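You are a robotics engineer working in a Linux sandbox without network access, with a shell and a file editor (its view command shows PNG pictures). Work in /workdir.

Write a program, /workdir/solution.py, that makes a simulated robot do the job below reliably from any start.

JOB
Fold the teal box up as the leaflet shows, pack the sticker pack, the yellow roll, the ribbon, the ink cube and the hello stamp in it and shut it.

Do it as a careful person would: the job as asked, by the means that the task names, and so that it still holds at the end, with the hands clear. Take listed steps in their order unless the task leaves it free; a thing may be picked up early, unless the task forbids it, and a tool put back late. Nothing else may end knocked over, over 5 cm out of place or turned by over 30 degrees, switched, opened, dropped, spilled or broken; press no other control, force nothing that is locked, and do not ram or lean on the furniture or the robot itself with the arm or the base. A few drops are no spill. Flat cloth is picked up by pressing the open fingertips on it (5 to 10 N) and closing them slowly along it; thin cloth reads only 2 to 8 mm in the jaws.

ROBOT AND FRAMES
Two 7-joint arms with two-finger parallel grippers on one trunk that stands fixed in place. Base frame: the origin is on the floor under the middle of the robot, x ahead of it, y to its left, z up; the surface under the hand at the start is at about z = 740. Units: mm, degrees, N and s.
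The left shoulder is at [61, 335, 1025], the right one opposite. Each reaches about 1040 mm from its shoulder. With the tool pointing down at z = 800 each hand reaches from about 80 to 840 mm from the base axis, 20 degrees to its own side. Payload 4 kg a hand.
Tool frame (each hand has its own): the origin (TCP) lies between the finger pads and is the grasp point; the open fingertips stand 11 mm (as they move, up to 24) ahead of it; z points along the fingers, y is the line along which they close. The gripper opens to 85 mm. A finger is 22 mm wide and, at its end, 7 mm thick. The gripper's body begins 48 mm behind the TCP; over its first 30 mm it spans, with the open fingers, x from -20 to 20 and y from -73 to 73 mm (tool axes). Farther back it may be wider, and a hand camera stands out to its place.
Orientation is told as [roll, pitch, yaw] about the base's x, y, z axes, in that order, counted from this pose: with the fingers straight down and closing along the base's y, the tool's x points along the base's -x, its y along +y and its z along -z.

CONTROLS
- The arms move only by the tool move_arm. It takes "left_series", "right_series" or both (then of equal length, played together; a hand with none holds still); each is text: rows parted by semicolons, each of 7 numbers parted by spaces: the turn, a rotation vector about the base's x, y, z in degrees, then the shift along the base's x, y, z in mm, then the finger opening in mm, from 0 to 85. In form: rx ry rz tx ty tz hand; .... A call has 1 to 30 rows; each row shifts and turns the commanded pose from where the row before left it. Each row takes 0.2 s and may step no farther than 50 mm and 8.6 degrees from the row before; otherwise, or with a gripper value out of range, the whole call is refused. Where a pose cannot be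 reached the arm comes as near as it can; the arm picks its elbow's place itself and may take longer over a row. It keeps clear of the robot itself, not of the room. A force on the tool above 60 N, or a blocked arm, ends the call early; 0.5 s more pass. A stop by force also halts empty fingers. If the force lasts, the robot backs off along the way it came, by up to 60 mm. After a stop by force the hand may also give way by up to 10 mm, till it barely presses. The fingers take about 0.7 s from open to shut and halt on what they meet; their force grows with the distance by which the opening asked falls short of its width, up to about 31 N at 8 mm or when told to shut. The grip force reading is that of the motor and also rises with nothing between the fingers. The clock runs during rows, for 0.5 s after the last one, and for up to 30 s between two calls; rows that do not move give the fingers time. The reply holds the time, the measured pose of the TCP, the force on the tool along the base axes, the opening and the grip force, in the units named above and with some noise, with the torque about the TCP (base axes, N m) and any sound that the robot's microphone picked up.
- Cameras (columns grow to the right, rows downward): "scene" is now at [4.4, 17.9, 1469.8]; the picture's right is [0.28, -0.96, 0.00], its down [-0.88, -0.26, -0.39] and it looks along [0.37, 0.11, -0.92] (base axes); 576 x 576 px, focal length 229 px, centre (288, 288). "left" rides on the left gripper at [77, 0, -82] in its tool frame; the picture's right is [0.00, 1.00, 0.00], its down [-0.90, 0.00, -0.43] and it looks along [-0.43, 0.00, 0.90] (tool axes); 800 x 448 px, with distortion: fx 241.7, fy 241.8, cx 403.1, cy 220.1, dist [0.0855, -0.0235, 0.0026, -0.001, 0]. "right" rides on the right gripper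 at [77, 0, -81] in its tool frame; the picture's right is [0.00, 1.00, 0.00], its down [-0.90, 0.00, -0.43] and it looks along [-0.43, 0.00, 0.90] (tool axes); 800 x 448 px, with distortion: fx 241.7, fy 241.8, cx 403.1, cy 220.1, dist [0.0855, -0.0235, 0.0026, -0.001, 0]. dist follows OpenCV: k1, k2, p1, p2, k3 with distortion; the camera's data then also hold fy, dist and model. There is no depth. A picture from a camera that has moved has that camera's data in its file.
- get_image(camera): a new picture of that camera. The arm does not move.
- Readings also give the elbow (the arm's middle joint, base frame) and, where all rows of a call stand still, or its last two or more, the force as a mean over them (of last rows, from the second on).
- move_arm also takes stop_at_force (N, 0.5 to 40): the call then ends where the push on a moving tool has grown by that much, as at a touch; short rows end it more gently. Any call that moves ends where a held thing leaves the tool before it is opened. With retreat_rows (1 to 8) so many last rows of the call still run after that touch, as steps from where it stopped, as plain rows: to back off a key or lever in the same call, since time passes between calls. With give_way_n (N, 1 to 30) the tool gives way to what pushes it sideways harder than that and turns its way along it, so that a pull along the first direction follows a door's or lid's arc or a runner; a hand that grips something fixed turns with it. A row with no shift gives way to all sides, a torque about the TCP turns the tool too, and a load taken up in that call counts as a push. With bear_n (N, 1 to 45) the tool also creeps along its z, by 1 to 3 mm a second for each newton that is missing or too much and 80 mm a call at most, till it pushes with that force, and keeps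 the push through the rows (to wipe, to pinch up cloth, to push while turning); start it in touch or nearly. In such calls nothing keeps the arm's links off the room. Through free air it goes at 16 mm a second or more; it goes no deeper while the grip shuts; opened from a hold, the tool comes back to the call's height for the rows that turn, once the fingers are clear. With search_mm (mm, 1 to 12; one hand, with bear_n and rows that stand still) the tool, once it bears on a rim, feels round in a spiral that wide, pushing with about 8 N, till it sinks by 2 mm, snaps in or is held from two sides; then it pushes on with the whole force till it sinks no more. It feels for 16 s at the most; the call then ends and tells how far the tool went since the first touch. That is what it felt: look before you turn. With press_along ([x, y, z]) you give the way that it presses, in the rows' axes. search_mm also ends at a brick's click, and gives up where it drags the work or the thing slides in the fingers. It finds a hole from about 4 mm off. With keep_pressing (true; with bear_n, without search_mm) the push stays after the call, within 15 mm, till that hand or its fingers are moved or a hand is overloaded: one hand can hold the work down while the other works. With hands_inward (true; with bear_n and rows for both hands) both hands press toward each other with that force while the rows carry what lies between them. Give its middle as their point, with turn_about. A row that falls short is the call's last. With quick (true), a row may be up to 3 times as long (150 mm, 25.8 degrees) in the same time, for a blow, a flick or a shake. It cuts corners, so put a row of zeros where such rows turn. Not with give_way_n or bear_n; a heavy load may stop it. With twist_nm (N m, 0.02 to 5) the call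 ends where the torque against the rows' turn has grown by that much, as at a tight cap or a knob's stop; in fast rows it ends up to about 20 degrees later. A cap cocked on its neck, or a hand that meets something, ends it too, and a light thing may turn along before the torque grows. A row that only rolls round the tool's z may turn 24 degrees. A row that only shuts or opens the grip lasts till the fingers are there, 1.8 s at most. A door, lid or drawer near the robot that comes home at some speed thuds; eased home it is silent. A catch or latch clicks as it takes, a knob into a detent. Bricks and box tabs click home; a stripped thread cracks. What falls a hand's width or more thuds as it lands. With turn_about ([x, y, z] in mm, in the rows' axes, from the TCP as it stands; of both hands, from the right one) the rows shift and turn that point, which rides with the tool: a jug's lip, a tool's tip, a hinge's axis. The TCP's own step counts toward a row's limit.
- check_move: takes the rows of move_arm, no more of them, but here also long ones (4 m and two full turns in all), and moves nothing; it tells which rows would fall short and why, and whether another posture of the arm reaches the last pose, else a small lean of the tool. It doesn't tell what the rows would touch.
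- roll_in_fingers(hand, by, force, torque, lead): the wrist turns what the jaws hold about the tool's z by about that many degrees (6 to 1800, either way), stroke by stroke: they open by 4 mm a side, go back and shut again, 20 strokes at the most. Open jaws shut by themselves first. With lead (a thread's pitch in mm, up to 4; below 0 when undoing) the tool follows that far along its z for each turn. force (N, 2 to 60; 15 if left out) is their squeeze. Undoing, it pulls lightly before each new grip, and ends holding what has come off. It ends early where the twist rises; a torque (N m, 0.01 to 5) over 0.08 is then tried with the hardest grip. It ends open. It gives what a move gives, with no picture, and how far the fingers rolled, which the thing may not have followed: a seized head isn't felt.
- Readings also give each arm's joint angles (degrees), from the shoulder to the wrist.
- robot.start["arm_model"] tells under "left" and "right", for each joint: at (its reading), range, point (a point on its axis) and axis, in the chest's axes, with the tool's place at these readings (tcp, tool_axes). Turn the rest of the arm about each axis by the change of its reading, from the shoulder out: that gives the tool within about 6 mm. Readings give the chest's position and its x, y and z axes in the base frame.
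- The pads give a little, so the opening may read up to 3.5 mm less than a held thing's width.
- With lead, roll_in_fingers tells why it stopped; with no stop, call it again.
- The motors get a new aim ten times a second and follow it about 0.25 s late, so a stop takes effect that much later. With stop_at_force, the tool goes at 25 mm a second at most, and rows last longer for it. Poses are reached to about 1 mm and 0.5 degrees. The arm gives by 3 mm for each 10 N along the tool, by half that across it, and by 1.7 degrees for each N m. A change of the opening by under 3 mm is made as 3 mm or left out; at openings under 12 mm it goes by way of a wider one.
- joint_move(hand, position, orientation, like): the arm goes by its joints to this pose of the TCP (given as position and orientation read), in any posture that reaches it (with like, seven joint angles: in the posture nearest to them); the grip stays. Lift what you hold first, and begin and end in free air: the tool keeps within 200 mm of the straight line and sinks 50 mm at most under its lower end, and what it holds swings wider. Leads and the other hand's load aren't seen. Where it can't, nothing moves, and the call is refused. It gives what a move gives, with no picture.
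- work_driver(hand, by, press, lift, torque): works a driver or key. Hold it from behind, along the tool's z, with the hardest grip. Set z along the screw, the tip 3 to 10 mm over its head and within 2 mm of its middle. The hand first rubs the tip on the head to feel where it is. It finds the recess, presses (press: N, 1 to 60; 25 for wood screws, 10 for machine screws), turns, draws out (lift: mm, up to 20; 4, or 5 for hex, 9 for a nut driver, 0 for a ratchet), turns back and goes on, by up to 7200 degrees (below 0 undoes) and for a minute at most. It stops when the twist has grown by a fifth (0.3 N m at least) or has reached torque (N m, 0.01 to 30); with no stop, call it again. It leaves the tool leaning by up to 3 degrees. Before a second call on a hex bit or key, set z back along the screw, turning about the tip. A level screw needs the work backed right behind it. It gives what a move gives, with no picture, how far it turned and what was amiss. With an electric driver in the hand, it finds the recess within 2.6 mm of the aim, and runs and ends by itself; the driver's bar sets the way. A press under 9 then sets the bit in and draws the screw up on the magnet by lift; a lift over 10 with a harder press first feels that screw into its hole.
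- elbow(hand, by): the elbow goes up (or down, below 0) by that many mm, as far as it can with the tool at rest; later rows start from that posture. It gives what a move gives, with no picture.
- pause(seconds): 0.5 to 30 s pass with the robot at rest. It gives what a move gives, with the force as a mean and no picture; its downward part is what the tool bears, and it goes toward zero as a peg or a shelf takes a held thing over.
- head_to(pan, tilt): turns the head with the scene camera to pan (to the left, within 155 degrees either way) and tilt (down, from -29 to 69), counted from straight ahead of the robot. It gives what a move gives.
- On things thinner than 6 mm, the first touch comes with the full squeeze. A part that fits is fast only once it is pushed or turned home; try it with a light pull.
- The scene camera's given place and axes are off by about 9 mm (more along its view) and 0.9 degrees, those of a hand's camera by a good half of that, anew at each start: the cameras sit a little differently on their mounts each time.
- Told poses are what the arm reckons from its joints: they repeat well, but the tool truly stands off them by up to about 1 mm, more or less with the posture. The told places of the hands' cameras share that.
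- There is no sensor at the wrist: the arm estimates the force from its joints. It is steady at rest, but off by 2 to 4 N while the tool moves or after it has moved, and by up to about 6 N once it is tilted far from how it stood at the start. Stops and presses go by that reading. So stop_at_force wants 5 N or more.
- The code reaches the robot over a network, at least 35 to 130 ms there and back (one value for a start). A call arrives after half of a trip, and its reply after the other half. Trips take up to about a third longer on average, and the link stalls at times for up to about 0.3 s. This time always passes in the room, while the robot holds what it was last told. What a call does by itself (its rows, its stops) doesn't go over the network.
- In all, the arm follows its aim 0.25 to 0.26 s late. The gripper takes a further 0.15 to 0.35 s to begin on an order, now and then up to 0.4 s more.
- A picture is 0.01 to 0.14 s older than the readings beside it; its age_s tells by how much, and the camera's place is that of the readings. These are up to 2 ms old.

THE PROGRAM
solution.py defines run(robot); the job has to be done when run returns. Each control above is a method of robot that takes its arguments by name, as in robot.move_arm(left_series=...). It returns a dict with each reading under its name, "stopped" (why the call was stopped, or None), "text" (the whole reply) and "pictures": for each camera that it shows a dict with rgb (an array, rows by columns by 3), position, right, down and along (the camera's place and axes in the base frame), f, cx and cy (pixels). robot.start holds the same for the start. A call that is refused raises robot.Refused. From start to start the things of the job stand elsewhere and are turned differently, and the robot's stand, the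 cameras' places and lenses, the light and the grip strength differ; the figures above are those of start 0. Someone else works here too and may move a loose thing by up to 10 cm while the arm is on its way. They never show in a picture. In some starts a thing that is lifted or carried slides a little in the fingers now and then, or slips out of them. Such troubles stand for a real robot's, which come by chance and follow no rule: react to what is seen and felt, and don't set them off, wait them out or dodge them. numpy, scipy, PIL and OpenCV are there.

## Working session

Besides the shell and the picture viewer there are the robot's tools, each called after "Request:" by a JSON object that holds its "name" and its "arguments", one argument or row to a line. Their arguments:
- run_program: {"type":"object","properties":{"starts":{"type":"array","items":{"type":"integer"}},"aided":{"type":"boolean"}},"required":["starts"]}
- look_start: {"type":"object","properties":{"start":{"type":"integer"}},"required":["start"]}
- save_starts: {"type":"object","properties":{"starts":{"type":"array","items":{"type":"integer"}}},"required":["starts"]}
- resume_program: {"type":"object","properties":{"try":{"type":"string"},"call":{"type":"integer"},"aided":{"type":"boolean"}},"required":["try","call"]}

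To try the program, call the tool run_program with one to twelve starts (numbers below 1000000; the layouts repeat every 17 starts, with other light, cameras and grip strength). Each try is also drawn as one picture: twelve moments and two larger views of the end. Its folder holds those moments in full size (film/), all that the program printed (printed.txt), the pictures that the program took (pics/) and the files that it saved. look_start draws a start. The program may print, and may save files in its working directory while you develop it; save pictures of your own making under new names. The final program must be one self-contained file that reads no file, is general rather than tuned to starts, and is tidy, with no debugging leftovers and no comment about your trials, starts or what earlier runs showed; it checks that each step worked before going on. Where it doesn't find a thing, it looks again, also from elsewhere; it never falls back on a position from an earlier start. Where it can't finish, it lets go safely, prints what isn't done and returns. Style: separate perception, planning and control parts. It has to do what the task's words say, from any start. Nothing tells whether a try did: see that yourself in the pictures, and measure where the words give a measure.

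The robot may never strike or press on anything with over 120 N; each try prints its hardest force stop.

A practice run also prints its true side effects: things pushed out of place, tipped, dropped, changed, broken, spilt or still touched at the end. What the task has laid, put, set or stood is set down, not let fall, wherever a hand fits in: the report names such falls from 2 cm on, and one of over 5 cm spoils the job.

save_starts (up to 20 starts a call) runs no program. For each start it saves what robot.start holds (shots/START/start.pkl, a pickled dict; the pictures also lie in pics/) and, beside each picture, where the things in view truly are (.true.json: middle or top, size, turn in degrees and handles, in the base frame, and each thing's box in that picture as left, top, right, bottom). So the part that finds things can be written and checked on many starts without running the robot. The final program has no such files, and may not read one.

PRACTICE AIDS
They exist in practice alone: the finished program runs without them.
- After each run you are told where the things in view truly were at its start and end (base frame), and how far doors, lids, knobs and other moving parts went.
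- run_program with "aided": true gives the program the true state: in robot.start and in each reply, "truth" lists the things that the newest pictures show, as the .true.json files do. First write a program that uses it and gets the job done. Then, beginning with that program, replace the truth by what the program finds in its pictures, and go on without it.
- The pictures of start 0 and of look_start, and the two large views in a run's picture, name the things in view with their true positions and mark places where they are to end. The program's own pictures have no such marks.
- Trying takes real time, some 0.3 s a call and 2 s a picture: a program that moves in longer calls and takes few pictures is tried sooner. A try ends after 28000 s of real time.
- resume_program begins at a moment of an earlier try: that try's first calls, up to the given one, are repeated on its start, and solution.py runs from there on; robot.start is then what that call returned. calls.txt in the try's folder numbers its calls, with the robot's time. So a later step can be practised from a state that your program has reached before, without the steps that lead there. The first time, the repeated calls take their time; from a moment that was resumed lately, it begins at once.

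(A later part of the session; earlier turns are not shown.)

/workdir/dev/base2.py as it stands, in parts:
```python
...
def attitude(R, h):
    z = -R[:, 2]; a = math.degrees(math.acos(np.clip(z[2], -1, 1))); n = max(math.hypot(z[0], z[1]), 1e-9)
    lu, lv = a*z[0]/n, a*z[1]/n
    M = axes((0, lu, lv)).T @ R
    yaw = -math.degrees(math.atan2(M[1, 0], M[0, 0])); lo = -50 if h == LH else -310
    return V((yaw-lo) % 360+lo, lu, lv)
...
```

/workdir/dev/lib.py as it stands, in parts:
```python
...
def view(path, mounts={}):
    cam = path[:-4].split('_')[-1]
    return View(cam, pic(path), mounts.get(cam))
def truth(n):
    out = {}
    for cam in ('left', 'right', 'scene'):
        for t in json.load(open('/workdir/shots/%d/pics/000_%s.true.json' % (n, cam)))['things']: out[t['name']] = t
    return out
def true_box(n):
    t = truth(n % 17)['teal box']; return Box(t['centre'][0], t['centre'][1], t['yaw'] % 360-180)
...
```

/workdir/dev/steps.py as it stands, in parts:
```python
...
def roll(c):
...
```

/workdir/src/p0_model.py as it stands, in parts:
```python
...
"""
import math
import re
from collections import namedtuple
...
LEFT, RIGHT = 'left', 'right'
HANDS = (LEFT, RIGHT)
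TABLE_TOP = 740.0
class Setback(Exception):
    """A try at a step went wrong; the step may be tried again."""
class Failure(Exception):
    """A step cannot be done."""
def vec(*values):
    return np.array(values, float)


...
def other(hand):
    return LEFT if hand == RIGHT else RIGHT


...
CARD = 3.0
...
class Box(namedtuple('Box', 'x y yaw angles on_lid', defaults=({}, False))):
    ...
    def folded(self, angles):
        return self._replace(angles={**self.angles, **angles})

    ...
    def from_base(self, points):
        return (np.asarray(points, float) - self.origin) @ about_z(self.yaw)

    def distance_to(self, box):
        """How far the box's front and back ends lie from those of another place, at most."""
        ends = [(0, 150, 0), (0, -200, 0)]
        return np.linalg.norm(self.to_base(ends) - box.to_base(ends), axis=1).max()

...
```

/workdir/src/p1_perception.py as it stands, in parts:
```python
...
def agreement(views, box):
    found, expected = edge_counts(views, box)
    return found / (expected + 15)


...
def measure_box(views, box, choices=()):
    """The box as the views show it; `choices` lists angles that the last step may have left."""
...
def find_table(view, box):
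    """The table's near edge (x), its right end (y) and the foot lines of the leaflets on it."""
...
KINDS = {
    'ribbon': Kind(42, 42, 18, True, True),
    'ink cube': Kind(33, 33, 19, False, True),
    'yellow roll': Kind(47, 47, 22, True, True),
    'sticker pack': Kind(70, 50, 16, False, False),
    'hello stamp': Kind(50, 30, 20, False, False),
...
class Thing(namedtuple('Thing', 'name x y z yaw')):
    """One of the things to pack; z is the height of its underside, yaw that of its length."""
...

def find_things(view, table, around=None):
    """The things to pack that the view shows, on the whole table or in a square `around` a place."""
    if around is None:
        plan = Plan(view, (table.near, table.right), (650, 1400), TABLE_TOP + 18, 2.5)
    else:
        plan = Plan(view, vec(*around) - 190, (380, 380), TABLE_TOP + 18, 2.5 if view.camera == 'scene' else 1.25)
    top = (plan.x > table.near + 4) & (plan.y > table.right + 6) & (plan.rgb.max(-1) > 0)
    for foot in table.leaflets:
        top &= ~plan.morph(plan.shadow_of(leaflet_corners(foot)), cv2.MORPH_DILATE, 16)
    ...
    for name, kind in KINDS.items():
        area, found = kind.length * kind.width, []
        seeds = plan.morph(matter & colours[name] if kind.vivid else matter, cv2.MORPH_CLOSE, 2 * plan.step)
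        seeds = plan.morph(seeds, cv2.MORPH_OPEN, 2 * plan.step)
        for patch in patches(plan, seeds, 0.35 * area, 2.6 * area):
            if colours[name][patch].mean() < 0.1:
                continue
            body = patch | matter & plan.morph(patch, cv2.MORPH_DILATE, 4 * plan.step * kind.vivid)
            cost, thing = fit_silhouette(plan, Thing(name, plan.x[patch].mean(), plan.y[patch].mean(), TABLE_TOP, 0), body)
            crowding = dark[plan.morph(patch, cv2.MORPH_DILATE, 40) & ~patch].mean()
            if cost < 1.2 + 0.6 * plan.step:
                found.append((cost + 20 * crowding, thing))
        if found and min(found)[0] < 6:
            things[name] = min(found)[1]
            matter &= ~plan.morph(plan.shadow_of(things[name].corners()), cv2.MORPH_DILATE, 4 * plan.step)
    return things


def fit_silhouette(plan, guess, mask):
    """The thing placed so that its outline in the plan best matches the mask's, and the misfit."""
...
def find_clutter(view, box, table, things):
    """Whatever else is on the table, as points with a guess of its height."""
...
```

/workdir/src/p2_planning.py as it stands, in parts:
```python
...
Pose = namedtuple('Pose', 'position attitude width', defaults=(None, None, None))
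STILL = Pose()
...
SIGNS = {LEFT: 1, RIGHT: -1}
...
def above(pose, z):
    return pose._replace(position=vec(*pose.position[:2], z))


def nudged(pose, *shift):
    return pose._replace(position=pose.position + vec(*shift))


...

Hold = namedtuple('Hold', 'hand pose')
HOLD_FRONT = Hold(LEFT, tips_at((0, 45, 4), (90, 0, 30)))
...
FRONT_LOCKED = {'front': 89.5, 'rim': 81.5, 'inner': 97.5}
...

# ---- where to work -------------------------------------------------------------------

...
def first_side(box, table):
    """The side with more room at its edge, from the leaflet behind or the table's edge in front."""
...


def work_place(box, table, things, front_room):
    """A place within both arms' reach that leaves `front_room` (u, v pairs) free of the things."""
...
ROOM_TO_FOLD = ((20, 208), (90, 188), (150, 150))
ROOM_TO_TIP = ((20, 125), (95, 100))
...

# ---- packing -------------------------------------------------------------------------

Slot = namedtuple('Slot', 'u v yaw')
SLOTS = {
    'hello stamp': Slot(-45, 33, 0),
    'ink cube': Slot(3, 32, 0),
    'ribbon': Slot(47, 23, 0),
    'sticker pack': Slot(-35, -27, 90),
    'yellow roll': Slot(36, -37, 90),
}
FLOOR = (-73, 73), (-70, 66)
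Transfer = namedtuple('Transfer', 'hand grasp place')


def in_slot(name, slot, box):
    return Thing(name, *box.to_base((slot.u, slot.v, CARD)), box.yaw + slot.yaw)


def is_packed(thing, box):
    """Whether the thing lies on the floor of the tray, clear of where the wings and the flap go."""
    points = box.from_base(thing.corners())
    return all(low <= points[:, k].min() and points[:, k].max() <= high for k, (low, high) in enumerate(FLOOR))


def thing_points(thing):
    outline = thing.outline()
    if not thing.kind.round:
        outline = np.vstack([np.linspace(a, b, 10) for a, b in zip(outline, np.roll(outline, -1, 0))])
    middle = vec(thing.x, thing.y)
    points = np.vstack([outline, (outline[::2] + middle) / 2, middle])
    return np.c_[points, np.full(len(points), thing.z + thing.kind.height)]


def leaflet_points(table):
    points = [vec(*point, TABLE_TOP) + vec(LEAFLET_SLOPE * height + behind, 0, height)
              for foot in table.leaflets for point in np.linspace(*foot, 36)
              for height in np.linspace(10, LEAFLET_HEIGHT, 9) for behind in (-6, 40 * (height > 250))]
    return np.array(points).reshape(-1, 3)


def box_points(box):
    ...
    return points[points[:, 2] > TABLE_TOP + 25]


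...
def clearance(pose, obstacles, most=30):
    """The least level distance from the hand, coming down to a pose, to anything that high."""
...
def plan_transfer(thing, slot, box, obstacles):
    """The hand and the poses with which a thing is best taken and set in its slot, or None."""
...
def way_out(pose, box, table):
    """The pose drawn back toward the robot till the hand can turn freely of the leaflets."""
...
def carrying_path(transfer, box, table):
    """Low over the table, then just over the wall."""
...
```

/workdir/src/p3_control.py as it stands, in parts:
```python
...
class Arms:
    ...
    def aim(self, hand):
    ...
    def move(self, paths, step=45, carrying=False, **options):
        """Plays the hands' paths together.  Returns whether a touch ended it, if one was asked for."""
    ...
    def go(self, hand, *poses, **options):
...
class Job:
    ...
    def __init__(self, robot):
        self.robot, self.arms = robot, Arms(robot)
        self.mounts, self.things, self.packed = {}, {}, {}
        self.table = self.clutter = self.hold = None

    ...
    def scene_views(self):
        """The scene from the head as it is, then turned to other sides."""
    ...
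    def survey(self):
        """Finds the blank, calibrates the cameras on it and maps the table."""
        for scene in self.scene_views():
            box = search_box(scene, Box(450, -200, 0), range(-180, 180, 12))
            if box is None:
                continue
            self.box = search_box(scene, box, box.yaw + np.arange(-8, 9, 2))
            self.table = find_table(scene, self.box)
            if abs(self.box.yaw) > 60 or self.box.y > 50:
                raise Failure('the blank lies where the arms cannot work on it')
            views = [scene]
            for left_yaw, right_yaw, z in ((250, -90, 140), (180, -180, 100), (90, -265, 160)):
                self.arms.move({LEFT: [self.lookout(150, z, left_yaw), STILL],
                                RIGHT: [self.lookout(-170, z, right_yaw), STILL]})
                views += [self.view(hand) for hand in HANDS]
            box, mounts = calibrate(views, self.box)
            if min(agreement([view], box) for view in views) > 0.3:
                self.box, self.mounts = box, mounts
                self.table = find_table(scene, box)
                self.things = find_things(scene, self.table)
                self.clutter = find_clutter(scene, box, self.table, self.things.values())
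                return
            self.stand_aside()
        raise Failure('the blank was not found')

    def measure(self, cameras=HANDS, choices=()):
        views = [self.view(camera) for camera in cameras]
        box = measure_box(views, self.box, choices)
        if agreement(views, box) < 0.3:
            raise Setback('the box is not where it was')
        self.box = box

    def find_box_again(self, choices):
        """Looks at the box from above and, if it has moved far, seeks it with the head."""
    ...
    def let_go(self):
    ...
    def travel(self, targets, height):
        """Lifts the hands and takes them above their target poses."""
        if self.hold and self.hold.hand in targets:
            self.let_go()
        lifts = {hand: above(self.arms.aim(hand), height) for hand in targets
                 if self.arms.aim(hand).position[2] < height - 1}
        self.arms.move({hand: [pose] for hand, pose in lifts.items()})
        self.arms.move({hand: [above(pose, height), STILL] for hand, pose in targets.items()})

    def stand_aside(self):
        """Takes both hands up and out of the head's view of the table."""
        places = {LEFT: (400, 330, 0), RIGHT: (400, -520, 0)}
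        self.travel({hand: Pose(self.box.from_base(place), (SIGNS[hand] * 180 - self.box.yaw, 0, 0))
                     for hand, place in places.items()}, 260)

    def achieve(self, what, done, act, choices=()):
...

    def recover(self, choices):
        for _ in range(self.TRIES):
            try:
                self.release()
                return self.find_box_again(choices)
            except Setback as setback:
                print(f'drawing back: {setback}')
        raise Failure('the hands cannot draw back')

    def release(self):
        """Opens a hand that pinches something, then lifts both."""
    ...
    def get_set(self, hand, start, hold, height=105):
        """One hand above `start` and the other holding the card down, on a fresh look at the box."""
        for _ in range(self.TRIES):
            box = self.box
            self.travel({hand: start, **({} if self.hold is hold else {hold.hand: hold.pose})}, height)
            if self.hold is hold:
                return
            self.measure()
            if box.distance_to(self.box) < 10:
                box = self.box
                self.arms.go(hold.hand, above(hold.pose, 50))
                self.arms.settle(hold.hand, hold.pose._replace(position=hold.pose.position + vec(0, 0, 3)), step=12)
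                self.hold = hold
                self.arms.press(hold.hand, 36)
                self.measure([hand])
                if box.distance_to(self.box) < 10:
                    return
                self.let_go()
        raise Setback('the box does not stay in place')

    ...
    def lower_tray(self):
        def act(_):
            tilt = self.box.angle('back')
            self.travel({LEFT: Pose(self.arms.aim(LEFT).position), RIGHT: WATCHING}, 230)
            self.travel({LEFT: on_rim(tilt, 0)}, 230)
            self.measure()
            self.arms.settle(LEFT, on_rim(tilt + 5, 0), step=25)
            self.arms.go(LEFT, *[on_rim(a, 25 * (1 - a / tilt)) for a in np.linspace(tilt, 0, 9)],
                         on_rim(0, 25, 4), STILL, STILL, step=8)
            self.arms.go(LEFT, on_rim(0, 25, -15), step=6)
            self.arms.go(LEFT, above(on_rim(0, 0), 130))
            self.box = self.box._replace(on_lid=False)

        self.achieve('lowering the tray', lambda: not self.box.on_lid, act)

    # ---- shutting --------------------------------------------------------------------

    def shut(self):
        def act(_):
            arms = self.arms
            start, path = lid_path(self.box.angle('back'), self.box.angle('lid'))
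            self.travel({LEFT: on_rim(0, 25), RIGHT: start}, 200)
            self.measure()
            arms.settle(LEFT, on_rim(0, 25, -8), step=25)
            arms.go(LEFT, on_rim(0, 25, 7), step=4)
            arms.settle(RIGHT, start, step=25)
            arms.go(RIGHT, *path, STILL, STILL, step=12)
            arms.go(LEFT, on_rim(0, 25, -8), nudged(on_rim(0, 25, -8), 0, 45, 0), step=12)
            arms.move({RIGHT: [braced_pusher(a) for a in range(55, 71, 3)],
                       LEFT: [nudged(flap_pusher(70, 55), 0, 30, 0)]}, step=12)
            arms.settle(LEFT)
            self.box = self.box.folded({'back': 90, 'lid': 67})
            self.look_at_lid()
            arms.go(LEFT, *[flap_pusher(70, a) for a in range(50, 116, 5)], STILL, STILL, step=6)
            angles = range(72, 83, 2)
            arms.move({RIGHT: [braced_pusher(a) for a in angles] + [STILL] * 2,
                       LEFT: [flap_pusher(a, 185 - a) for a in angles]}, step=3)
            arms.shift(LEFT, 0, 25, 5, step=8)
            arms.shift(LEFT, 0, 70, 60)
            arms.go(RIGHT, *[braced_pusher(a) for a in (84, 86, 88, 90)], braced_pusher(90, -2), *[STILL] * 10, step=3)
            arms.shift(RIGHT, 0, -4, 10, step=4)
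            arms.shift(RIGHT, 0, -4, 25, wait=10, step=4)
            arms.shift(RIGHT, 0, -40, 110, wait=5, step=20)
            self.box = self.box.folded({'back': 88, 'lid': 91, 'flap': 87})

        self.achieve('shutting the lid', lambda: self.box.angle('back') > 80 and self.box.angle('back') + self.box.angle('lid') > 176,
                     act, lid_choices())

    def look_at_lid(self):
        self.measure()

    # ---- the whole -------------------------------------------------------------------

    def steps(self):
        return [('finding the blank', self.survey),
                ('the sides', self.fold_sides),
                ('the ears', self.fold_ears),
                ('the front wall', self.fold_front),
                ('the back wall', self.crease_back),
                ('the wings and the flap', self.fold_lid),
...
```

View /workdir/start0/pics/000_scene.png

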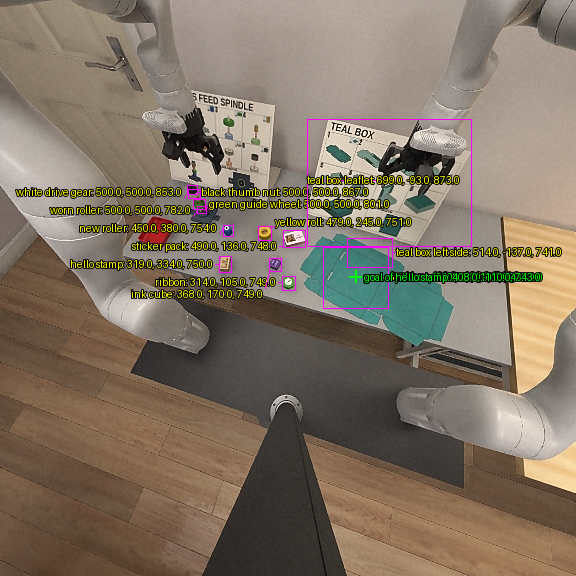

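```bash
cd /workdir; python3 - <<'EOF'
import re
p='src/p2_planning.py'; s=open(p).read()
s=s.replace('''# ---- where to work ----''','''def lid_choices():
    ajar = [{'back': back, 'lid': lid, 'flap': 62} for back in range(38, 91, 7) for lid in range(0, 85, 7)]
    return ajar + [{'back': 88, 'lid': lid, 'flap': 86} for lid in range(76, 98, 3)]


# ---- where to work ----''')
s=s.replace('''Hold = namedtuple('Hold', 'hand pose')''','''PARKING = {LEFT: vec(380, 560, TABLE_TOP + 260), RIGHT: vec(380, -560, TABLE_TOP + 260)}
Hold = namedtuple('Hold', 'hand pose')''')
s=s.replace('''def thing_points(thing):''','''def free_slots(name, box, others):
    """The thing's own slot if it is free, then the other free places on the floor, nearest first."""
    own = SLOTS[name]
    grid = [Slot(u, v, yaw) for u in range(-54, 55, 6) for v in range(-54, 55, 6) for yaw in (0, 90)]
    taken = np.vstack([np.zeros((0, 3)), *map(thing_points, others)])
    for slot in [own] + sorted(grid, key=lambda s: math.hypot(s.u - own.u, s.v - own.v)):
        thing = in_slot(name, slot, box)
        gaps = np.linalg.norm(thing_points(thing)[:, None, :2] - taken[:, :2], axis=2)
        if is_packed(thing, box) and gaps.min(initial=np.inf) > 2.5 + 2.5 * (slot is not own):
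            yield slot


def thing_points(thing):''')
open(p,'w').write(s)

p='src/p3_control.py'; s=open(p).read()
s=s.replace('''    def stand_aside(self):
        """Takes both hands up and out of the head's view of the table."""
        places = {LEFT: (400, 330, 0), RIGHT: (400, -520, 0)}
        self.travel({hand: Pose(self.box.from_base(place), (SIGNS[hand] * 180 - self.box.yaw, 0, 0))
                     for hand, place in places.items()}, 260)
''','''    def reach_over(self, hand, pose, height):
        """Takes a hand above a pose, by way of the room in front of the leaflets."""
        start, end = self.arms.aim(hand), above(pose, height)
        if np.abs(np.r_[start.position[:2] - end.position[:2], start.attitude - end.attitude]).max() < 20:
            return self.arms.go(hand, end, STILL)
        level = max(height, 165, start.position[2])
        start, over = above(start, level), above(end, level)
        self.arms.go(hand, start, way_out(start, self.box, self.table), way_out(over, self.box, self.table),
                     over, end, STILL)

    def stand_aside(self, hands=HANDS):
        """Takes hands up and out of the head's view of the table."""
        for hand in hands:
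            pose = Pose(self.box.from_base(PARKING[hand]), vec(SIGNS[hand] * 180 - self.box.yaw, 0, 0))
            if np.linalg.norm(pose.position - self.arms.aim(hand).position) > 10:
                self.reach_over(hand, pose, pose.position[2])
''')
s=s.replace("RIGHT: WATCHING}, 230)","RIGHT: Pose(vec(0, -290, 0), (-180, 0, 0), 0)}, 230)")
s=s.replace('''    # ---- shutting ----''','''    # ---- packing ---------------------------------------------------------------------

    def notice(self, view, around=None):
        """Takes note of the things that a view shows and returns their names."""
        things = find_things(view, self.table, self.box, around)
        self.things.update(things)
        return things.keys()

    def plan(self, name):
        others = [thing for thing in self.things.values() if thing.name != name]
        obstacles = np.vstack([leaflet_points(self.table), box_points(self.box), self.clutter,
                               *map(thing_points, others)])
        for slot in itertools.islice(free_slots(name, self.box, others), 12):
            transfer = plan_transfer(self.things[name], slot, self.box, obstacles)
            if transfer:
                return transfer
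        return None

    def look_in(self, hand=LEFT):
        """Looks straight down into the tray."""
        self.stand_aside([other(hand)])
        yaw = 180 * SIGNS[hand] - self.box.yaw
        self.reach_over(hand, Pose(vec(-70, 0, 0), vec(yaw, 0, 0), 85), 150)
        self.measure([hand])
        return self.notice(self.last_views[0], self.box[:2])

    def seek(self, name):
        """Looks for a thing in the tray, then all over the table."""
        self.things.pop(name, None)
        if name in self.look_in():
            return
        self.stand_aside()
        if not any(name in self.notice(scene) for scene in self.scene_views()):
            for y in (0, 200, 400):
                point = vec(max(380, self.table.near + 120), y, TABLE_TOP)
                self.reach_over(LEFT, Pose(self.box.from_base(point), vec(170 - self.box.yaw, 0, 0), 85), 230)
                if name in self.notice(self.view(LEFT)):
                    return
            raise Setback('it is not to be seen')

    def home_in(self, name):
        """Brings a hand over the thing, till a close look shows it where the hand expects it."""
        for _ in range(self.TRIES):
            if name not in self.things:
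                self.seek(name)
            known, transfer = self.things[name], self.plan(name)
            if transfer is None:
                del self.things[name]
                raise Setback('there is no room to take it')
            self.stand_aside([other(transfer.hand)])
            self.reach_over(transfer.hand, transfer.grasp, 105)
            if name not in self.notice(self.view(transfer.hand), known[1:3]):
                del self.things[name]
            elif math.dist(known[1:3], self.things[name][1:3]) < 12:
                closer = self.plan(name)
                if closer and closer.hand == transfer.hand:
                    return closer
        raise Setback('it was not found at close range')

    def pick(self, name, transfer):
        arms, hand, width = self.arms, transfer.hand, KINDS[name].width
        self.reach_over(hand, transfer.grasp, 105)
        arms.go(hand, nudged(transfer.grasp, 0, 0, 28), STILL, step=30)
        if arms.go(hand, transfer.grasp, step=10, stop_at_force=12):
            raise Setback('the fingers met something on their way down')
        arms.go(hand, *[Pose(width=width - 9)] * 5)
        if abs(arms.width(hand) + 1 - width) > 4:
            raise Setback('it is not between the fingers')
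        self.load = transfer

    def place(self, transfer):
        arms, hand = self.arms, transfer.hand
        path = carrying_path(transfer, self.box, self.table)
        arms.go(hand, path[0], step=15, carrying=True)
        arms.go(hand, *path[1:], STILL, step=35, carrying=True)
        box = self.box
        self.measure([hand])
        if box.distance_to(self.box) > 20:
            raise Setback('the box has moved')
        arms.go(hand, path[-1], STILL, carrying=True)
        arms.go(hand, nudged(transfer.place, 0, 0, -2)._replace(width=None), step=10, stop_at_force=7, carrying=True)
        if arms.aim(hand).position[2] > transfer.place.position[2] + 9:
            raise Setback('it does not go down to the floor')
        self.unload(transfer.place)

    def unload(self, pose):
        hand, self.load = self.load.hand, None
        self.arms.go(hand, *[Pose(width=pose.width)] * 4)
        self.arms.go(hand, above(self.arms.aim(hand), 90), step=20)

    def put_back(self):
        """Sets what a hand still holds down where it was taken from."""
        arms, load = self.arms, self.load
        if load and arms.width(load.hand) > arms.aims[load.hand].width + 3:
            grasp = load.grasp._replace(width=None)
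            lifted = above(arms.aim(load.hand), max(85, arms.aim(load.hand).position[2]))
            arms.go(load.hand, lifted, way_out(lifted, self.box, self.table),
                    way_out(above(grasp, 85), self.box, self.table), above(grasp, 85), nudged(grasp, 0, 0, 20))
            arms.go(load.hand, grasp, step=10, stop_at_force=7)
            self.unload(load.grasp)
        self.load = None

    def pack(self, name):
        for _ in range(2 * self.TRIES):
            try:
                transfer = self.home_in(name)
                self.pick(name, transfer)
                del self.things[name]
                self.place(transfer)
                self.look_in(transfer.hand)
            except Setback as setback:
                print(f'packing the {name}: {setback}')
                self.recover()
                self.look_in()
            if name in self.things and is_packed(self.things[name], self.box):
                return
        raise Failure(f'the {name} could not be packed')

    # ---- shutting ----''')
s=s.replace('''            self.box = self.box.folded({'back': 90, 'lid': 67})
            self.look_at_lid()
''','')
s=s.replace('''    def look_at_lid(self):
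        self.measure()

''','')
s=s.replace('''        views = [self.view(camera) for camera in cameras]
        box = measure_box(views, self.box, choices)
        if agreement(views, box) < 0.3:
            raise Setback('the box is not where it was')
        self.box = box
''','''        views = [self.view(camera) for camera in cameras]
        box = measure_box(views, self.box, choices)
        if agreement(views, box) < 0.3:
            raise Setback('the box is not where it was')
        self.box = box
        return views
''')
s=s.replace('''        self.measure([hand])
        return self.notice(self.last_views[0], self.box[:2])''','''        view, = self.measure([hand])
        return self.notice(view, self.box[:2])''')
s=s.replace("self.mounts, self.things, self.packed = {}, {}, {}\n        self.table = self.clutter = self.hold = None","self.mounts, self.things = {}, {}\n        self.table = self.clutter = self.hold = self.load = None")
s=s.replace("    def recover(self, choices):","    def recover(self, choices=()):")
s=s.replace('''        self.let_go()
        arms = self.arms
        arms.move({hand: [Pose(width''','''        self.let_go()
        self.put_back()
        arms = self.arms
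        arms.move({hand: [Pose(width''')
s=s.replace('''    # ---- the whole ----''','''    def give_up(self):
        try:
            self.release()
        except Setback as setback:
            print(f'drawing back: {setback}')

    # ---- the whole ----''')
s=s.replace("self.things = find_things(scene, self.table)","self.notice(scene)")
open(p,'w').write(s)

p='src/p0_model.py'; s=open(p).read()
s=s.replace("import math\nimport re","import itertools\nimport math\nimport re")
open(p,'w').write(s)

p='src/p1_perception.py'; s=open(p).read()
s=s.replace("def find_things(view, table, around=None):","def find_things(view, table, box, around=None):")
s=s.replace('''            cost, thing = fit_silhouette(plan, Thing(name, plan.x[patch].mean(), plan.y[patch].mean(), TABLE_TOP, 0), body)
''','''            middle = vec(plan.x[patch].mean(), plan.y[patch].mean(), TABLE_TOP)
            middle[2] += CARD * (np.abs(box.from_base(middle)).max() < 85)
            cost, thing = fit_silhouette(plan, Thing(name, *middle, 0), body)
''')
open(p,'w').write(s)
EOF
cat > /tmp/t_plan.py <<'EOF'
import sys; sys.path.insert(0,'/workdir/dev')
exec(open('/workdir/dev/lib.py').read())
for n in range(17):
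    v=view('/workdir/shots/%d/pics/000_scene.png'%n); b=true_box(n)
    table=find_table(v,b); things=find_things(v,table,b); cl=find_clutter(v,b,table,things.values())
    T=truth(n)
    w=work_place(b,table,things.values(),ROOM_TO_FOLD); w2=work_place(b,table,things.values(),ROOM_TO_TIP)
    print(n, np.round(b[:3]), first_side(b,table), 'work',np.round(w[:2]),np.round(w2[:2]),'near %.0f'%table.near, len(things), 'clutter',len(cl))
    box=w2.folded({'far side':85,'near side':85,'far front ear':90,'near front ear':90,'far back ear':90,'near back ear':90,'back':40,'far wing':100,'near wing':100,'flap':56,**FRONT_LOCKED})
    for name in SLOTS:
        others=[t for t in things.values() if t.name!=name]
        obs=np.vstack([leaflet_points(table),box_points(box),cl,*map(thing_points,others)])
        t0=time.time(); slot=next(free_slots(name,box,others)); tr=plan_transfer(things[name],slot,box,obs)
        o=box.from_base(obs)
        print('    ',name,np.round(things[name][1:]),slot is SLOTS[name], tr and (tr.hand,tr.grasp.attitude.round(),tr.grasp.width,tr.place.attitude.round(),round(clearance(tr.grasp,o),1),round(clearance(tr.place,o),1)),'%.1fs'%(time.time()-t0))
        things[name]=in_slot(name,slot,box)
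EOF
python3 /tmp/t_plan.py
```

```text
0 [ 409. -109.  -15.] far work [ 422. -240.] [ 422. -240.] near 249 5 clutter 380
     hello stamp [323. 348. 740.   9.] True ('left', array([189.,   0.,   0.]), 52, array([180.,   0.,   0.]), np.float64(30.0), np.float64(7.5)) 0.1s
     ink cube [374. 178. 740.  -9.] True ('right', array([-189.,   -2.,  -12.]), 55, array([-180.,    0.,  -12.]), np.float64(29.1), np.float64(9.2)) 0.5s
     ribbon [317. 111. 740.   0.] True ('left', array([0., 0., 0.]), 64, array([0., 0., 0.]), np.float64(30.0), np.float64(5.7)) 0.5s
     sticker pack [498. 141. 740. -57.] True ('left', array([123.,   0.,   0.]), 72, array([90.,  0.,  0.]), np.float64(30.0), np.float64(10.9)) 0.1s
     yellow roll [488. 255. 740.   0.] True ('left', array([90.,  0., 12.]), 69, array([90.,  0., 12.]), np.float64(30.0), np.float64(5.0)) 0.3s
1 [ 402. -199.  -10.] far work [ 425. -240.] [ 425. -240.] near 269 5 clutter 428
     hello stamp [420. 198. 740.  -3.] True ('left', array([177.,   0.,   0.]), 52, array([180.,   0.,   0.]), np.float64(30.0), np.float64(7.5)) 0.1s
     ink cube [677.  99. 740. -81.] True ('left', array([279.,   0.,   0.]), 55, array([180.,   0.,   0.]), np.float64(2.8), np.float64(1.3)) 0.4s
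     ribbon [503.  60. 740.   0.] True ('left', array([0., 0., 0.]), 64, array([0., 0., 0.]), np.float64(30.0), np.float64(5.7)) 0.7s
     sticker pack [611. 129. 740. -86.] True ('left', array([94.,  0.,  0.]), 72, array([90.,  0.,  0.]), np.float64(22.7), np.float64(10.9)) 0.1s
     yellow roll [309. 119. 740.   0.] True ('left', array([90.,  0., 12.]), 69, array([90.,  0., 12.]), np.float64(30.0), np.float64(2.2)) 1.4s
2 [ 365. -180.   -4.] far work [ 425. -240.] [ 425. -240.] near 266 5 clutter 398
     hello stamp [341.  86. 740.   2.] True ('left', array([2., 0., 0.]), 52, array([0., 0., 0.]), np.float64(30.0), np.float64(7.5)) 0.1s
     ink cube [436.  47. 740. -46.] True ('right', array([-136.,    8.,   -9.]), 55, array([-180.,    0.,  -12.]), np.float64(25.9), np.float64(9.2)) 0.3s
     ribbon [526. 225. 740.   0.] True ('left', array([180.,   0.,   0.]), 64, array([180.,   0.,   0.]), np.float64(27.1), np.float64(5.7)) 0.7s
     sticker pack [636. 117. 740.  28.] True ('left', array([28.,  0.,  0.]), 72, array([90.,  0.,  0.]), np.float64(30.0), np.float64(10.9)) 0.1s
     yellow roll [417. 127. 740.   0.] True ('left', array([90.,  0., 12.]), 69, array([90.,  0., 12.]), np.float64(30.0), np.float64(5.0)) 0.3s
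3 [ 471. -214.   15.] far work [ 443. -240.] [ 443. -240.] near 291 5 clutter 380
     hello stamp [595. 136. 740.  28.] True ('left', array([28.,  0.,  0.]), 52, array([0., 0., 0.]), np.float64(30.0), np.float64(7.5)) 0.1s
     ink cube [347. 134. 740.  87.] True ('right', array([-183.,   -1.,  -12.]), 55, array([-180.,    0.,  -12.]), np.float64(30.0), np.float64(9.2)) 0.4s
     ribbon [428. 128. 740.   0.] True ('left', array([180.,   0.,   0.]), 64, array([180.,   0.,   0.]), np.float64(30.0), np.float64(5.7)) 0.6s
     sticker pack [480.  34. 740.  12.] True ('left', array([12.,  0.,  0.]), 72, array([90.,  0.,  0.]), np.float64(30.0), np.float64(10.9)) 0.1s
     yellow roll [485. 211. 740.   0.] True ('left', array([90.,  0., 12.]), 69, array([90.,  0., 12.]), np.float64(30.0), np.float64(5.0)) 0.3s
4 [ 334. -246.   -6.] far work [ 374. -240.] [ 374. -240.] near 199 5 clutter 381
     hello stamp [370. 135. 740.  -2.] True ('left', array([-2.,  0.,  0.]), 52, array([0., 0., 0.]), np.float64(30.0), np.float64(7.5)) 0.1s
     ink cube [495. 244. 740.  58.] True ('right', array([-212.,   -6.,  -10.]), 55, array([-180.,    0.,  -12.]), np.float64(30.0), np.float64(9.2)) 0.6s
     ribbon [299. 207. 740.   0.] True ('left', array([180.,   0.,   0.]), 64, array([180.,   0.,   0.]), np.float64(30.0), np.float64(5.7)) 0.7s
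     sticker pack [459. 133. 740. -28.] True ('left', array([152.,   0.,   0.]), 72, array([90.,  0.,  0.]), np.float64(30.0), np.float64(10.9)) 0.1s
     yellow roll [428. -15. 740.   0.] True ('left', array([90.,  0., 12.]), 69, array([90.,  0., 12.]), np.float64(30.0), np.float64(5.0)) 0.6s
5 [ 388. -228.   -8.] far work [ 404. -240.] [ 404. -240.] near 196 5 clutter 387
     hello stamp [496. 225. 740.  81.] True ('left', array([81.,  0.,  0.]), 52, array([0., 0., 0.]), np.float64(30.0), np.float64(7.5)) 0.2s
     ink cube [282.  71. 740. -21.] True ('right', array([-201.,   -4.,  -11.]), 55, array([-180.,    0.,  -12.]), np.float64(30.0), np.float64(9.2)) 0.4s
     ribbon [476.  47. 740.   0.] True ('left', array([0., 0., 0.]), 64, array([0., 0., 0.]), np.float64(30.0), np.float64(5.7)) 0.7s
     sticker pack [368.  87. 740.  76.] True ('left', array([76.,  0.,  0.]), 72, array([90.,  0.,  0.]), np.float64(30.0), np.float64(10.9)) 0.1s
     yellow roll [357. 183. 740.   0.] True ('left', array([90.,  0., 12.]), 69, array([90.,  0., 12.]), np.float64(30.0), np.float64(5.0)) 0.3s
6 [ 420. -298.  -11.] far work [ 441. -288.] [ 441. -240.] near 289 5 clutter 439
     hello stamp [497. 127. 740. -21.] True ('left', array([159.,   0.,   0.]), 42, array([180.,   0.,   0.]), np.float64(14.6), np.float64(7.5)) 0.3s
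     ink cube [674.  59. 740. -69.] True ('left', array([21.,  0.,  0.]), 55, array([0., 0., 0.]), np.float64(2.1), np.float64(1.3)) 0.4s
     ribbon [482. -66. 740.   0.] True ('left', array([0., 0., 0.]), 64, array([0., 0., 0.]), np.float64(30.0), np.float64(5.7)) 1.3s
     sticker pack [578. -10. 740. -62.] True ('left', array([118.,   0.,   0.]), 72, array([90.,  0.,  0.]), np.float64(30.0), np.float64(10.9)) 0.1s
     yellow roll [426.  33. 740.   0.] True ('left', array([90.,  0., 12.]), 69, array([90.,  0., 12.]), np.float64(30.0), np.float64(5.0)) 0.3s
7 [ 487. -228.   10.] near work [ 451. -240.] [ 451. -240.] near 299 5 clutter 386
     hello stamp [612. 180. 740. -82.] True ('left', array([98.,  0.,  0.]), 52, array([180.,   0.,   0.]), np.float64(27.1), np.float64(7.5)) 0.1s
     ink cube [571. -19. 740. -44.] True ('right', array([-224.,   -8.,   -9.]), 55, array([-180.,    0.,  -12.]), np.float64(30.0), np.float64(9.2)) 0.6s
     ribbon [380. 228. 740.   0.] True ('right', array([-180.,    0.,    0.]), 64, array([-180.,    0.,    0.]), np.float64(30.0), np.float64(5.7)) 0.8s
     sticker pack [532.  85. 740.  69.] True ('left', array([69.,  0.,  0.]), 72, array([90.,  0.,  0.]), np.float64(30.0), np.float64(10.9)) 0.1s
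     yellow roll [454.  48. 740.   0.] True ('left', array([90.,  0., 12.]), 69, array([90.,  0., 12.]), np.float64(30.0), np.float64(5.0)) 0.2s
8 [ 396. -181.  -26.] far work [ 425. -240.] [ 425. -240.] near 249 5 clutter 385
     hello stamp [399.  54. 740. -45.] True ('left', array([135.,   0.,   0.]), 52, array([180.,   0.,   0.]), np.float64(30.0), np.float64(7.5)) 0.1s
     ink cube [299.  11. 740. -82.] True ('right', array([-172.,    2.,  -12.]), 55, array([-180.,    0.,  -12.]), np.float64(30.0), np.float64(9.2)) 0.4s
     ribbon [534.  88. 740.   0.] True ('left', array([180.,   0.,   0.]), 64, array([180.,   0.,   0.]), np.float64(30.0), np.float64(5.7)) 0.6s
     sticker pack [339. 142. 740. -20.] True ('left', array([160.,   0.,   0.]), 72, array([90.,  0.,  0.]), np.float64(30.0), np.float64(10.9)) 0.1s
     yellow roll [637.  61. 740.   0.] True ('left', array([75.,  3., 12.]), 69, array([90.,  0., 12.]), np.float64(24.4), np.float64(5.0)) 0.4s
9 [ 376. -192.    4.] far work [ 405. -240.] [ 405. -240.] near 214 5 clutter 405
     hello stamp [315.  83. 740.  76.] True ('left', array([76.,  0.,  0.]), 52, array([0., 0., 0.]), np.float64(1.5), np.float64(7.5)) 0.4s
     ink cube [376.  85. 740. -38.] True ('right', array([-218.,   -7.,  -10.]), 55, array([-180.,    0.,  -12.]), np.float64(30.0), np.float64(9.2)) 0.4s
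     ribbon [452. 213. 740.   0.] True ('left', array([165.,   0.,   0.]), 64, array([180.,   0.,   0.]), np.float64(28.4), np.float64(5.7)) 0.6s
     sticker pack [494.  88. 740.   4.] True ('left', array([4., 0., 0.]), 72, array([90.,  0.,  0.]), np.float64(30.0), np.float64(10.9)) 0.1s
     yellow roll [324. 193. 740.   0.] True ('left', array([90.,  0., 12.]), 69, array([90.,  0., 12.]), np.float64(30.0), np.float64(5.0)) 0.2s
10 [ 504. -100.  -33.] near work [ 443. -240.] [ 443. -240.] near 291 5 clutter 290
     hello stamp [433. 258. 740. -81.] True ('left', array([99.,  0.,  0.]), 52, array([180.,   0.,   0.]), np.float64(30.0), np.float64(7.5)) 0.1s
     ink cube [578. 307. 740. -38.] True ('left', array([142.,   0.,   0.]), 55, array([180.,   0.,   0.]), np.float64(24.2), np.float64(1.3)) 0.5s
     ribbon [504. 180. 740.   0.] True ('left', array([180.,   0.,   0.]), 64, array([180.,   0.,   0.]), np.float64(30.0), np.float64(5.7)) 0.7s
     sticker pack [367.  92. 740.  81.] True ('left', array([81.,  0.,  0.]), 72, array([90.,  0.,  0.]), np.float64(30.0), np.float64(10.9)) 0.1s
     yellow roll [609. 189. 740.   0.] True ('left', array([75.,  3., 12.]), 69, array([90.,  0., 12.]), np.float64(30.0), np.float64(5.0)) 0.3s
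11 [414. -60.   1.] near work [ 405. -240.] [ 405. -240.] near 196 5 clutter 310
     hello stamp [252. 134. 740.  14.] True ('left', array([14.,  0.,  0.]), 52, array([0., 0., 0.]), np.float64(30.0), np.float64(7.5)) 0.1s
     ink cube [315. 321. 740. -63.] True ('right', array([-153.,    5.,  -11.]), 55, array([-180.,    0.,  -12.]), np.float64(30.0), np.float64(9.2)) 0.4s
     ribbon [528. 259. 740.   0.] True ('left', array([30.,  0.,  0.]), 64, array([0., 0., 0.]), np.float64(24.5), np.float64(5.7)) 1.2s
     sticker pack [429. 321. 740. -15.] True ('left', array([165.,   0.,   0.]), 72, array([90.,  0.,  0.]), np.float64(23.4), np.float64(10.9)) 0.1s
     yellow roll [375. 228. 740.   0.] True ('left', array([90.,  0., 12.]), 69, array([90.,  0., 12.]), np.float64(30.0), np.float64(5.0)) 0.3s
12 [ 407. -196.  -24.] far work [ 425. -240.] [ 425. -240.] near 251 5 clutter 399
     hello stamp [355.  85. 740.  58.] True ('left', array([58.,  0.,  0.]), 52, array([0., 0., 0.]), np.float64(30.0), np.float64(7.5)) 0.1s
     ink cube [303.   1. 740. -75.] True ('right', array([-165.,    3.,  -12.]), 55, array([-180.,    0.,  -12.]), np.float64(30.0), np.float64(9.2)) 0.4s
     ribbon [503. 249. 740.   0.] True ('left', array([180.,   0.,   0.]), 64, array([180.,   0.,   0.]), np.float64(30.0), np.float64(5.7)) 0.5s
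     sticker pack [481.  39. 740. -33.] True ('left', array([147.,   0.,   0.]), 72, array([90.,  0.,  0.]), np.float64(30.0), np.float64(10.9)) 0.1s
     yellow roll [329. 234. 740.   0.] True ('left', array([90.,  0., 12.]), 69, array([90.,  0., 12.]), np.float64(30.0), np.float64(5.0)) 0.2s
13 [ 374. -216.    7.] far work [ 405. -240.] [ 405. -240.] near 236 5 clutter 443
     hello stamp [292.  75. 740.  76.] True ('left', array([76.,  0.,  0.]), 52, array([0., 0., 0.]), np.float64(30.0), np.float64(7.5)) 0.1s
     ink cube [464.  51. 740. -21.] True ('right', array([-111.,   11.,   -4.]), 55, array([-180.,    0.,  -12.]), np.float64(30.0), np.float64(9.2)) 0.4s
     ribbon [311. 247. 740.   0.] True ('left', array([180.,   0.,   0.]), 64, array([180.,   0.,   0.]), np.float64(30.0), np.float64(5.7)) 0.7s
     sticker pack [398. 214. 740.  60.] True ('left', array([60.,  0.,  0.]), 72, array([90.,  0.,  0.]), np.float64(30.0), np.float64(10.9)) 0.1s
     yellow roll [458. -25. 740.   0.] True ('left', array([90.,  0., 12.]), 69, array([90.,  0., 12.]), np.float64(30.0), np.float64(5.0)) 0.6s
14 [ 493. -213.   -1.] near work [ 461. -240.] [ 461. -240.] near 309 5 clutter 454
     hello stamp [516. 188. 740.  16.] True ('left', array([16.,  0.,  0.]), 52, array([0., 0., 0.]), np.float64(30.0), np.float64(7.5)) 0.2s
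     ink cube [424. 187. 740. -56.] True ('right', array([-146.,    7.,  -10.]), 55, array([-180.,    0.,  -12.]), np.float64(26.0), np.float64(9.2)) 0.5s
     ribbon [358.  70. 740.   0.] True ('right', array([-180.,    0.,    0.]), 64, array([-180.,    0.,    0.]), np.float64(30.0), np.float64(5.7)) 0.8s
     sticker pack [451.  87. 740.  44.] True ('left', array([44.,  9.,  8.]), 72, array([90.,  0., 12.]), np.float64(30.0), np.float64(10.9)) 0.1s
     yellow roll [567. 103. 740.   0.] True ('left', array([90.,  0., 12.]), 69, array([90.,  0., 12.]), np.float64(30.0), np.float64(5.0)) 0.2s
15 [ 437. -235.   16.] far work [ 431. -240.] [ 431. -240.] near 279 5 clutter 362
     hello stamp [423. 226. 740. -69.] True ('left', array([111.,   0.,   0.]), 52, array([180.,   0.,   0.]), np.float64(7.4), np.float64(7.5)) 0.3s
     ink cube [336.  63. 740. -38.] True ('right', array([-218.,   -7.,  -10.]), 55, array([-180.,    0.,  -12.]), np.float64(30.0), np.float64(9.2)) 0.4s
     ribbon [450.  43. 740.   0.] True ('left', array([0., 0., 0.]), 64, array([0., 0., 0.]), np.float64(30.0), np.float64(5.7)) 0.5s
     sticker pack [615. -17. 740. -16.] True ('left', array([164., -12.,   3.]), 72, array([90.,  0., 12.]), np.float64(26.4), np.float64(10.9)) 0.1s
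     yellow roll [540. 172. 740.   0.] True ('left', array([90.,  0., 12.]), 69, array([90.,  0., 12.]), np.float64(27.0), np.float64(5.0)) 0.4s
16 [ 475. -252.   -9.] near work [ 425. -240.] [ 425. -240.] near 249 5 clutter 366
     hello stamp [369.   3. 740.  14.] True ('left', array([14.,  0.,  0.]), 52, array([0., 0., 0.]), np.float64(30.0), np.float64(7.5)) 0.1s
     ink cube [335. 104. 740. -51.] True ('right', array([-141.,    8.,   -9.]), 55, array([-180.,    0.,  -12.]), np.float64(30.0), np.float64(9.2)) 0.3s
     ribbon [567.  30. 740.   0.] True ('left', array([0., 0., 0.]), 64, array([0., 0., 0.]), np.float64(30.0), np.float64(5.7)) 0.7s
     sticker pack [490. 104. 740.  78.] True ('left', array([78.,  0.,  0.]), 72, array([90.,  0.,  0.]), np.float64(30.0), np.float64(10.9)) 0.1s
     yellow roll [650.  -7. 740.   0.] True ('left', array([75.,  3., 12.]), 69, array([90.,  0., 12.]), np.float64(30.0), np.float64(5.0)) 0.3s
```

```bash
cd /workdir; cat > /tmp/opt_slots.py <<'EOF'
import numpy as np, sys
from scipy.optimize import minimize
rng=np.random.default_rng(int(sys.argv[1]))
K=[('sticker',70,50,0),('roll',47,47,1),('ribbon',42,42,1),('cube',33,33,0),('stamp',50,30,0)]
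def R(a): c,s=np.cos(a),np.sin(a); return np.array([[c,-s],[s,c]])
def sdf(k,x,P):
    _,l,w,r=K[k]; q=(P-x[:2])@R(x[2])
    if r: return np.linalg.norm(q,axis=1)-l/2
    d=np.abs(q)-np.array([l/2,w/2]); return np.linalg.norm(np.maximum(d,0),axis=1)+np.minimum(d.max(1),0)
def outl(k):
    _,l,w,r=K[k]
    if r: t=np.linspace(0,2*np.pi,36,endpoint=False); return l/2*np.c_[np.cos(t),np.sin(t)]
    c=np.array([(1,1),(-1,1),(-1,-1),(1,-1)])*np.array([l/2,w/2]); return np.vstack([np.linspace(a,b,8,endpoint=False) for a,b in zip(c,np.roll(c,-1,0))])
def fing(k):
    h=K[k][2]/2+3.5
    return np.array([(x,s*(h+y)) for s in (1,-1) for x,y in ((-11,0),(11,0),(-11,7),(11,7),(-7.5,13.5),(7.5,13.5),(0,13.5),(-4,13.5),(4,13.5))])
O=[outl(k) for k in range(5)]; F=[fing(k) for k in range(5)]
def cons(z):
    X=z[:15].reshape(5,3)*np.array([1,1,1/30]); m=z[15]; out=[]
    for k in range(5):
        P=O[k]@R(X[k,2]).T+X[k,:2]; Q=F[k]@R(X[k,2]).T+X[k,:2]
        out+=[68-P[:,0].max(),68+P[:,0].min(),57-P[:,1].max(),62+P[:,1].min()]
        out+=[83-m-np.abs(Q[:,0]).max(),72-m-Q[:,1].max(),77-m+Q[:,1].min()]
        for j in range(k):
            Pj=O[j]@R(X[j,2]).T+X[j,:2]
            out+=[min(sdf(j,X[j],P).min(),sdf(k,X[k],Pj).min())-m, sdf(j,X[j],Q).min()-m]
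    return np.array(out)
res=[]
import time; t0=time.time()
while time.time()-t0<240:
    z=np.r_[np.c_[rng.uniform(-45,45,5),rng.uniform(-40,40,5),30*np.r_[rng.integers(2)*np.pi/2,rng.uniform(0,np.pi,4)]].ravel(),-10]
    r=minimize(lambda z:-z[15],z,jac=lambda z:-np.eye(16)[15],constraints={'type':'ineq','fun':cons},method='SLSQP',options={'maxiter':50})
    if cons(r.x).min()>-0.2: res.append((r.x[15],r.x[:15].reshape(5,3)*np.array([1,1,180/np.pi/30])))
res.sort(key=lambda a:-a[0]); print(len(res))
for m,X in res[:5]: X[:,2]%=180; print(round(m,1),X.round().tolist())
EOF
(OMP_NUM_THREADS=1 python3 /tmp/opt_slots.py 1 > /tmp/o1.txt &  OMP_NUM_THREADS=1 python3 /tmp/opt_slots.py 2 > /tmp/o2.txt; wait); cat /tmp/o1.txt /tmp/o2.txt
```

```text
174
3.3 [[28.0, -32.0, 0.0], [-3.0, 34.0, 65.0], [-47.0, 14.0, 166.0], [45.0, 21.0, 123.0], [-37.0, -41.0, 8.0]]
3.0 [[-29.0, 26.0, 10.0], [43.0, 31.0, 35.0], [47.0, -41.0, 45.0], [-51.0, -41.0, 0.0], [1.0, -25.0, 110.0]]
1.3 [[-33.0, -34.0, 180.0], [-1.0, 34.0, 95.0], [-47.0, 31.0, 15.0], [24.0, -41.0, 163.0], [40.0, 5.0, 16.0]]
-0.2 [[-41.0, -24.0, 90.0], [44.0, 14.0, 130.0], [-27.0, 32.0, 71.0], [50.0, -36.0, 90.0], [8.0, -31.0, 0.0]]
-0.5 [[-19.0, -22.0, 77.0], [45.0, 34.0, 135.0], [31.0, -8.0, 32.0], [48.0, -42.0, 103.0], [-50.0, 30.0, 83.0]]
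178
5.3 [[-30.0, 24.0, 171.0], [0.0, -36.0, 95.0], [47.0, -19.0, 15.0], [-47.0, -38.0, 19.0], [46.0, 32.0, 90.0]]
5.1 [[-30.0, 24.0, 176.0], [43.0, 33.0, 134.0], [47.0, -33.0, 6.0], [-51.0, -38.0, 179.0], [-4.0, -40.0, 0.0]]
-2.5 [[32.0, 27.0, 177.0], [-44.0, -3.0, 47.0], [-44.0, -3.0, 76.0], [-23.0, 35.0, 23.0], [6.0, -23.0, 117.0]]
-4.5 [[-42.0, -27.0, 90.0], [6.0, 33.0, 157.0], [46.0, 21.0, 11.0], [46.0, 21.0, 154.0], [8.0, -12.0, 138.0]]
-4.5 [[-21.0, -30.0, 8.0], [34.0, -26.0, 158.0], [5.0, 28.0, 140.0], [5.0, 28.0, 116.0], [-39.0, 33.0, 9.0]]
```

```bash
cd /workdir; python3 - <<'EOF'
import sys
sys.argv=['x','1']
src=open('/tmp/opt_slots.py').read().split('res=[]')[0]
exec(src)
for yaws in ([0,135,0,0,0],[0,135,15,0,0],[0,120,0,0,0],[0,150,0,0,0],[0,135,30,0,0],[0,135,150,0,0]):
    X=np.array([[-30.0, 24.0, 176.0], [43.0, 33.0, 134.0], [47.0, -33.0, 6.0], [-51.0, -38.0, 179.0], [-4.0, -40.0, 0.0]])
    def full(y): return np.r_[np.c_[y[:10].reshape(5,2),np.radians(yaws)*30].ravel(),y[10]]
    r=minimize(lambda y:-y[10],np.r_[X[:,:2].ravel(),3],constraints={'type':'ineq','fun':lambda y:cons(full(y))},method='SLSQP')
    print(yaws,r.x.round(1))
for P,yaws in (([[-32,26],[42,33],[47,-34],[-51,-38],[-4,-39]],[0,135,0,0,0]),):
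    print(cons(np.r_[np.c_[np.array(P,float),np.radians(yaws)*30].ravel(),0]).round(1))
EOF
```

```text
[0, 135, 0, 0, 0] [-30.5  25.   43.5  33.1  47.  -33.4 -51.  -38.5  -4.  -40.    5. ]
[0, 135, 15, 0, 0] [-33.   24.7  40.8  33.2  47.1 -33.5 -51.  -38.7  -4.  -40.    4.8]
[0, 120, 0, 0, 0] [-33.   24.   42.5  33.   47.  -33.  -51.  -38.   -4.  -40.    1.7]
[0, 150, 0, 0, 0] [-30.   24.   43.   29.6  47.  -35.4 -51.  -38.   -4.  -40.    3.6]
[0, 135, 30, 0, 0] [-30.5  25.   43.5  33.   47.  -33.  -51.  -38.5  -4.  -40.    5. ]
[0, 135, 150, 0, 0] [-30.5  25.   43.5  33.   47.  -33.  -51.  -38.5  -4.  -40.    5. ]
[ 65.    1.    6.   63.   40.    4.   61.    2.6  86.6   0.6  71.6   7.1
   5.1  76.1  15.5   5.1   0.   94.   70.    7.   25.   68.    5.   35.2
  33.2  22.7   5.5 102.5   0.5  78.5   7.5  21.   76.5   5.5  22.5   5.5
  70.4  69.6  60.5  67.5  47.   39.   81.    8.   68.   79.    6.   25.
   8.   37.2  32.    5.   21.2   5.5  19.5]
```

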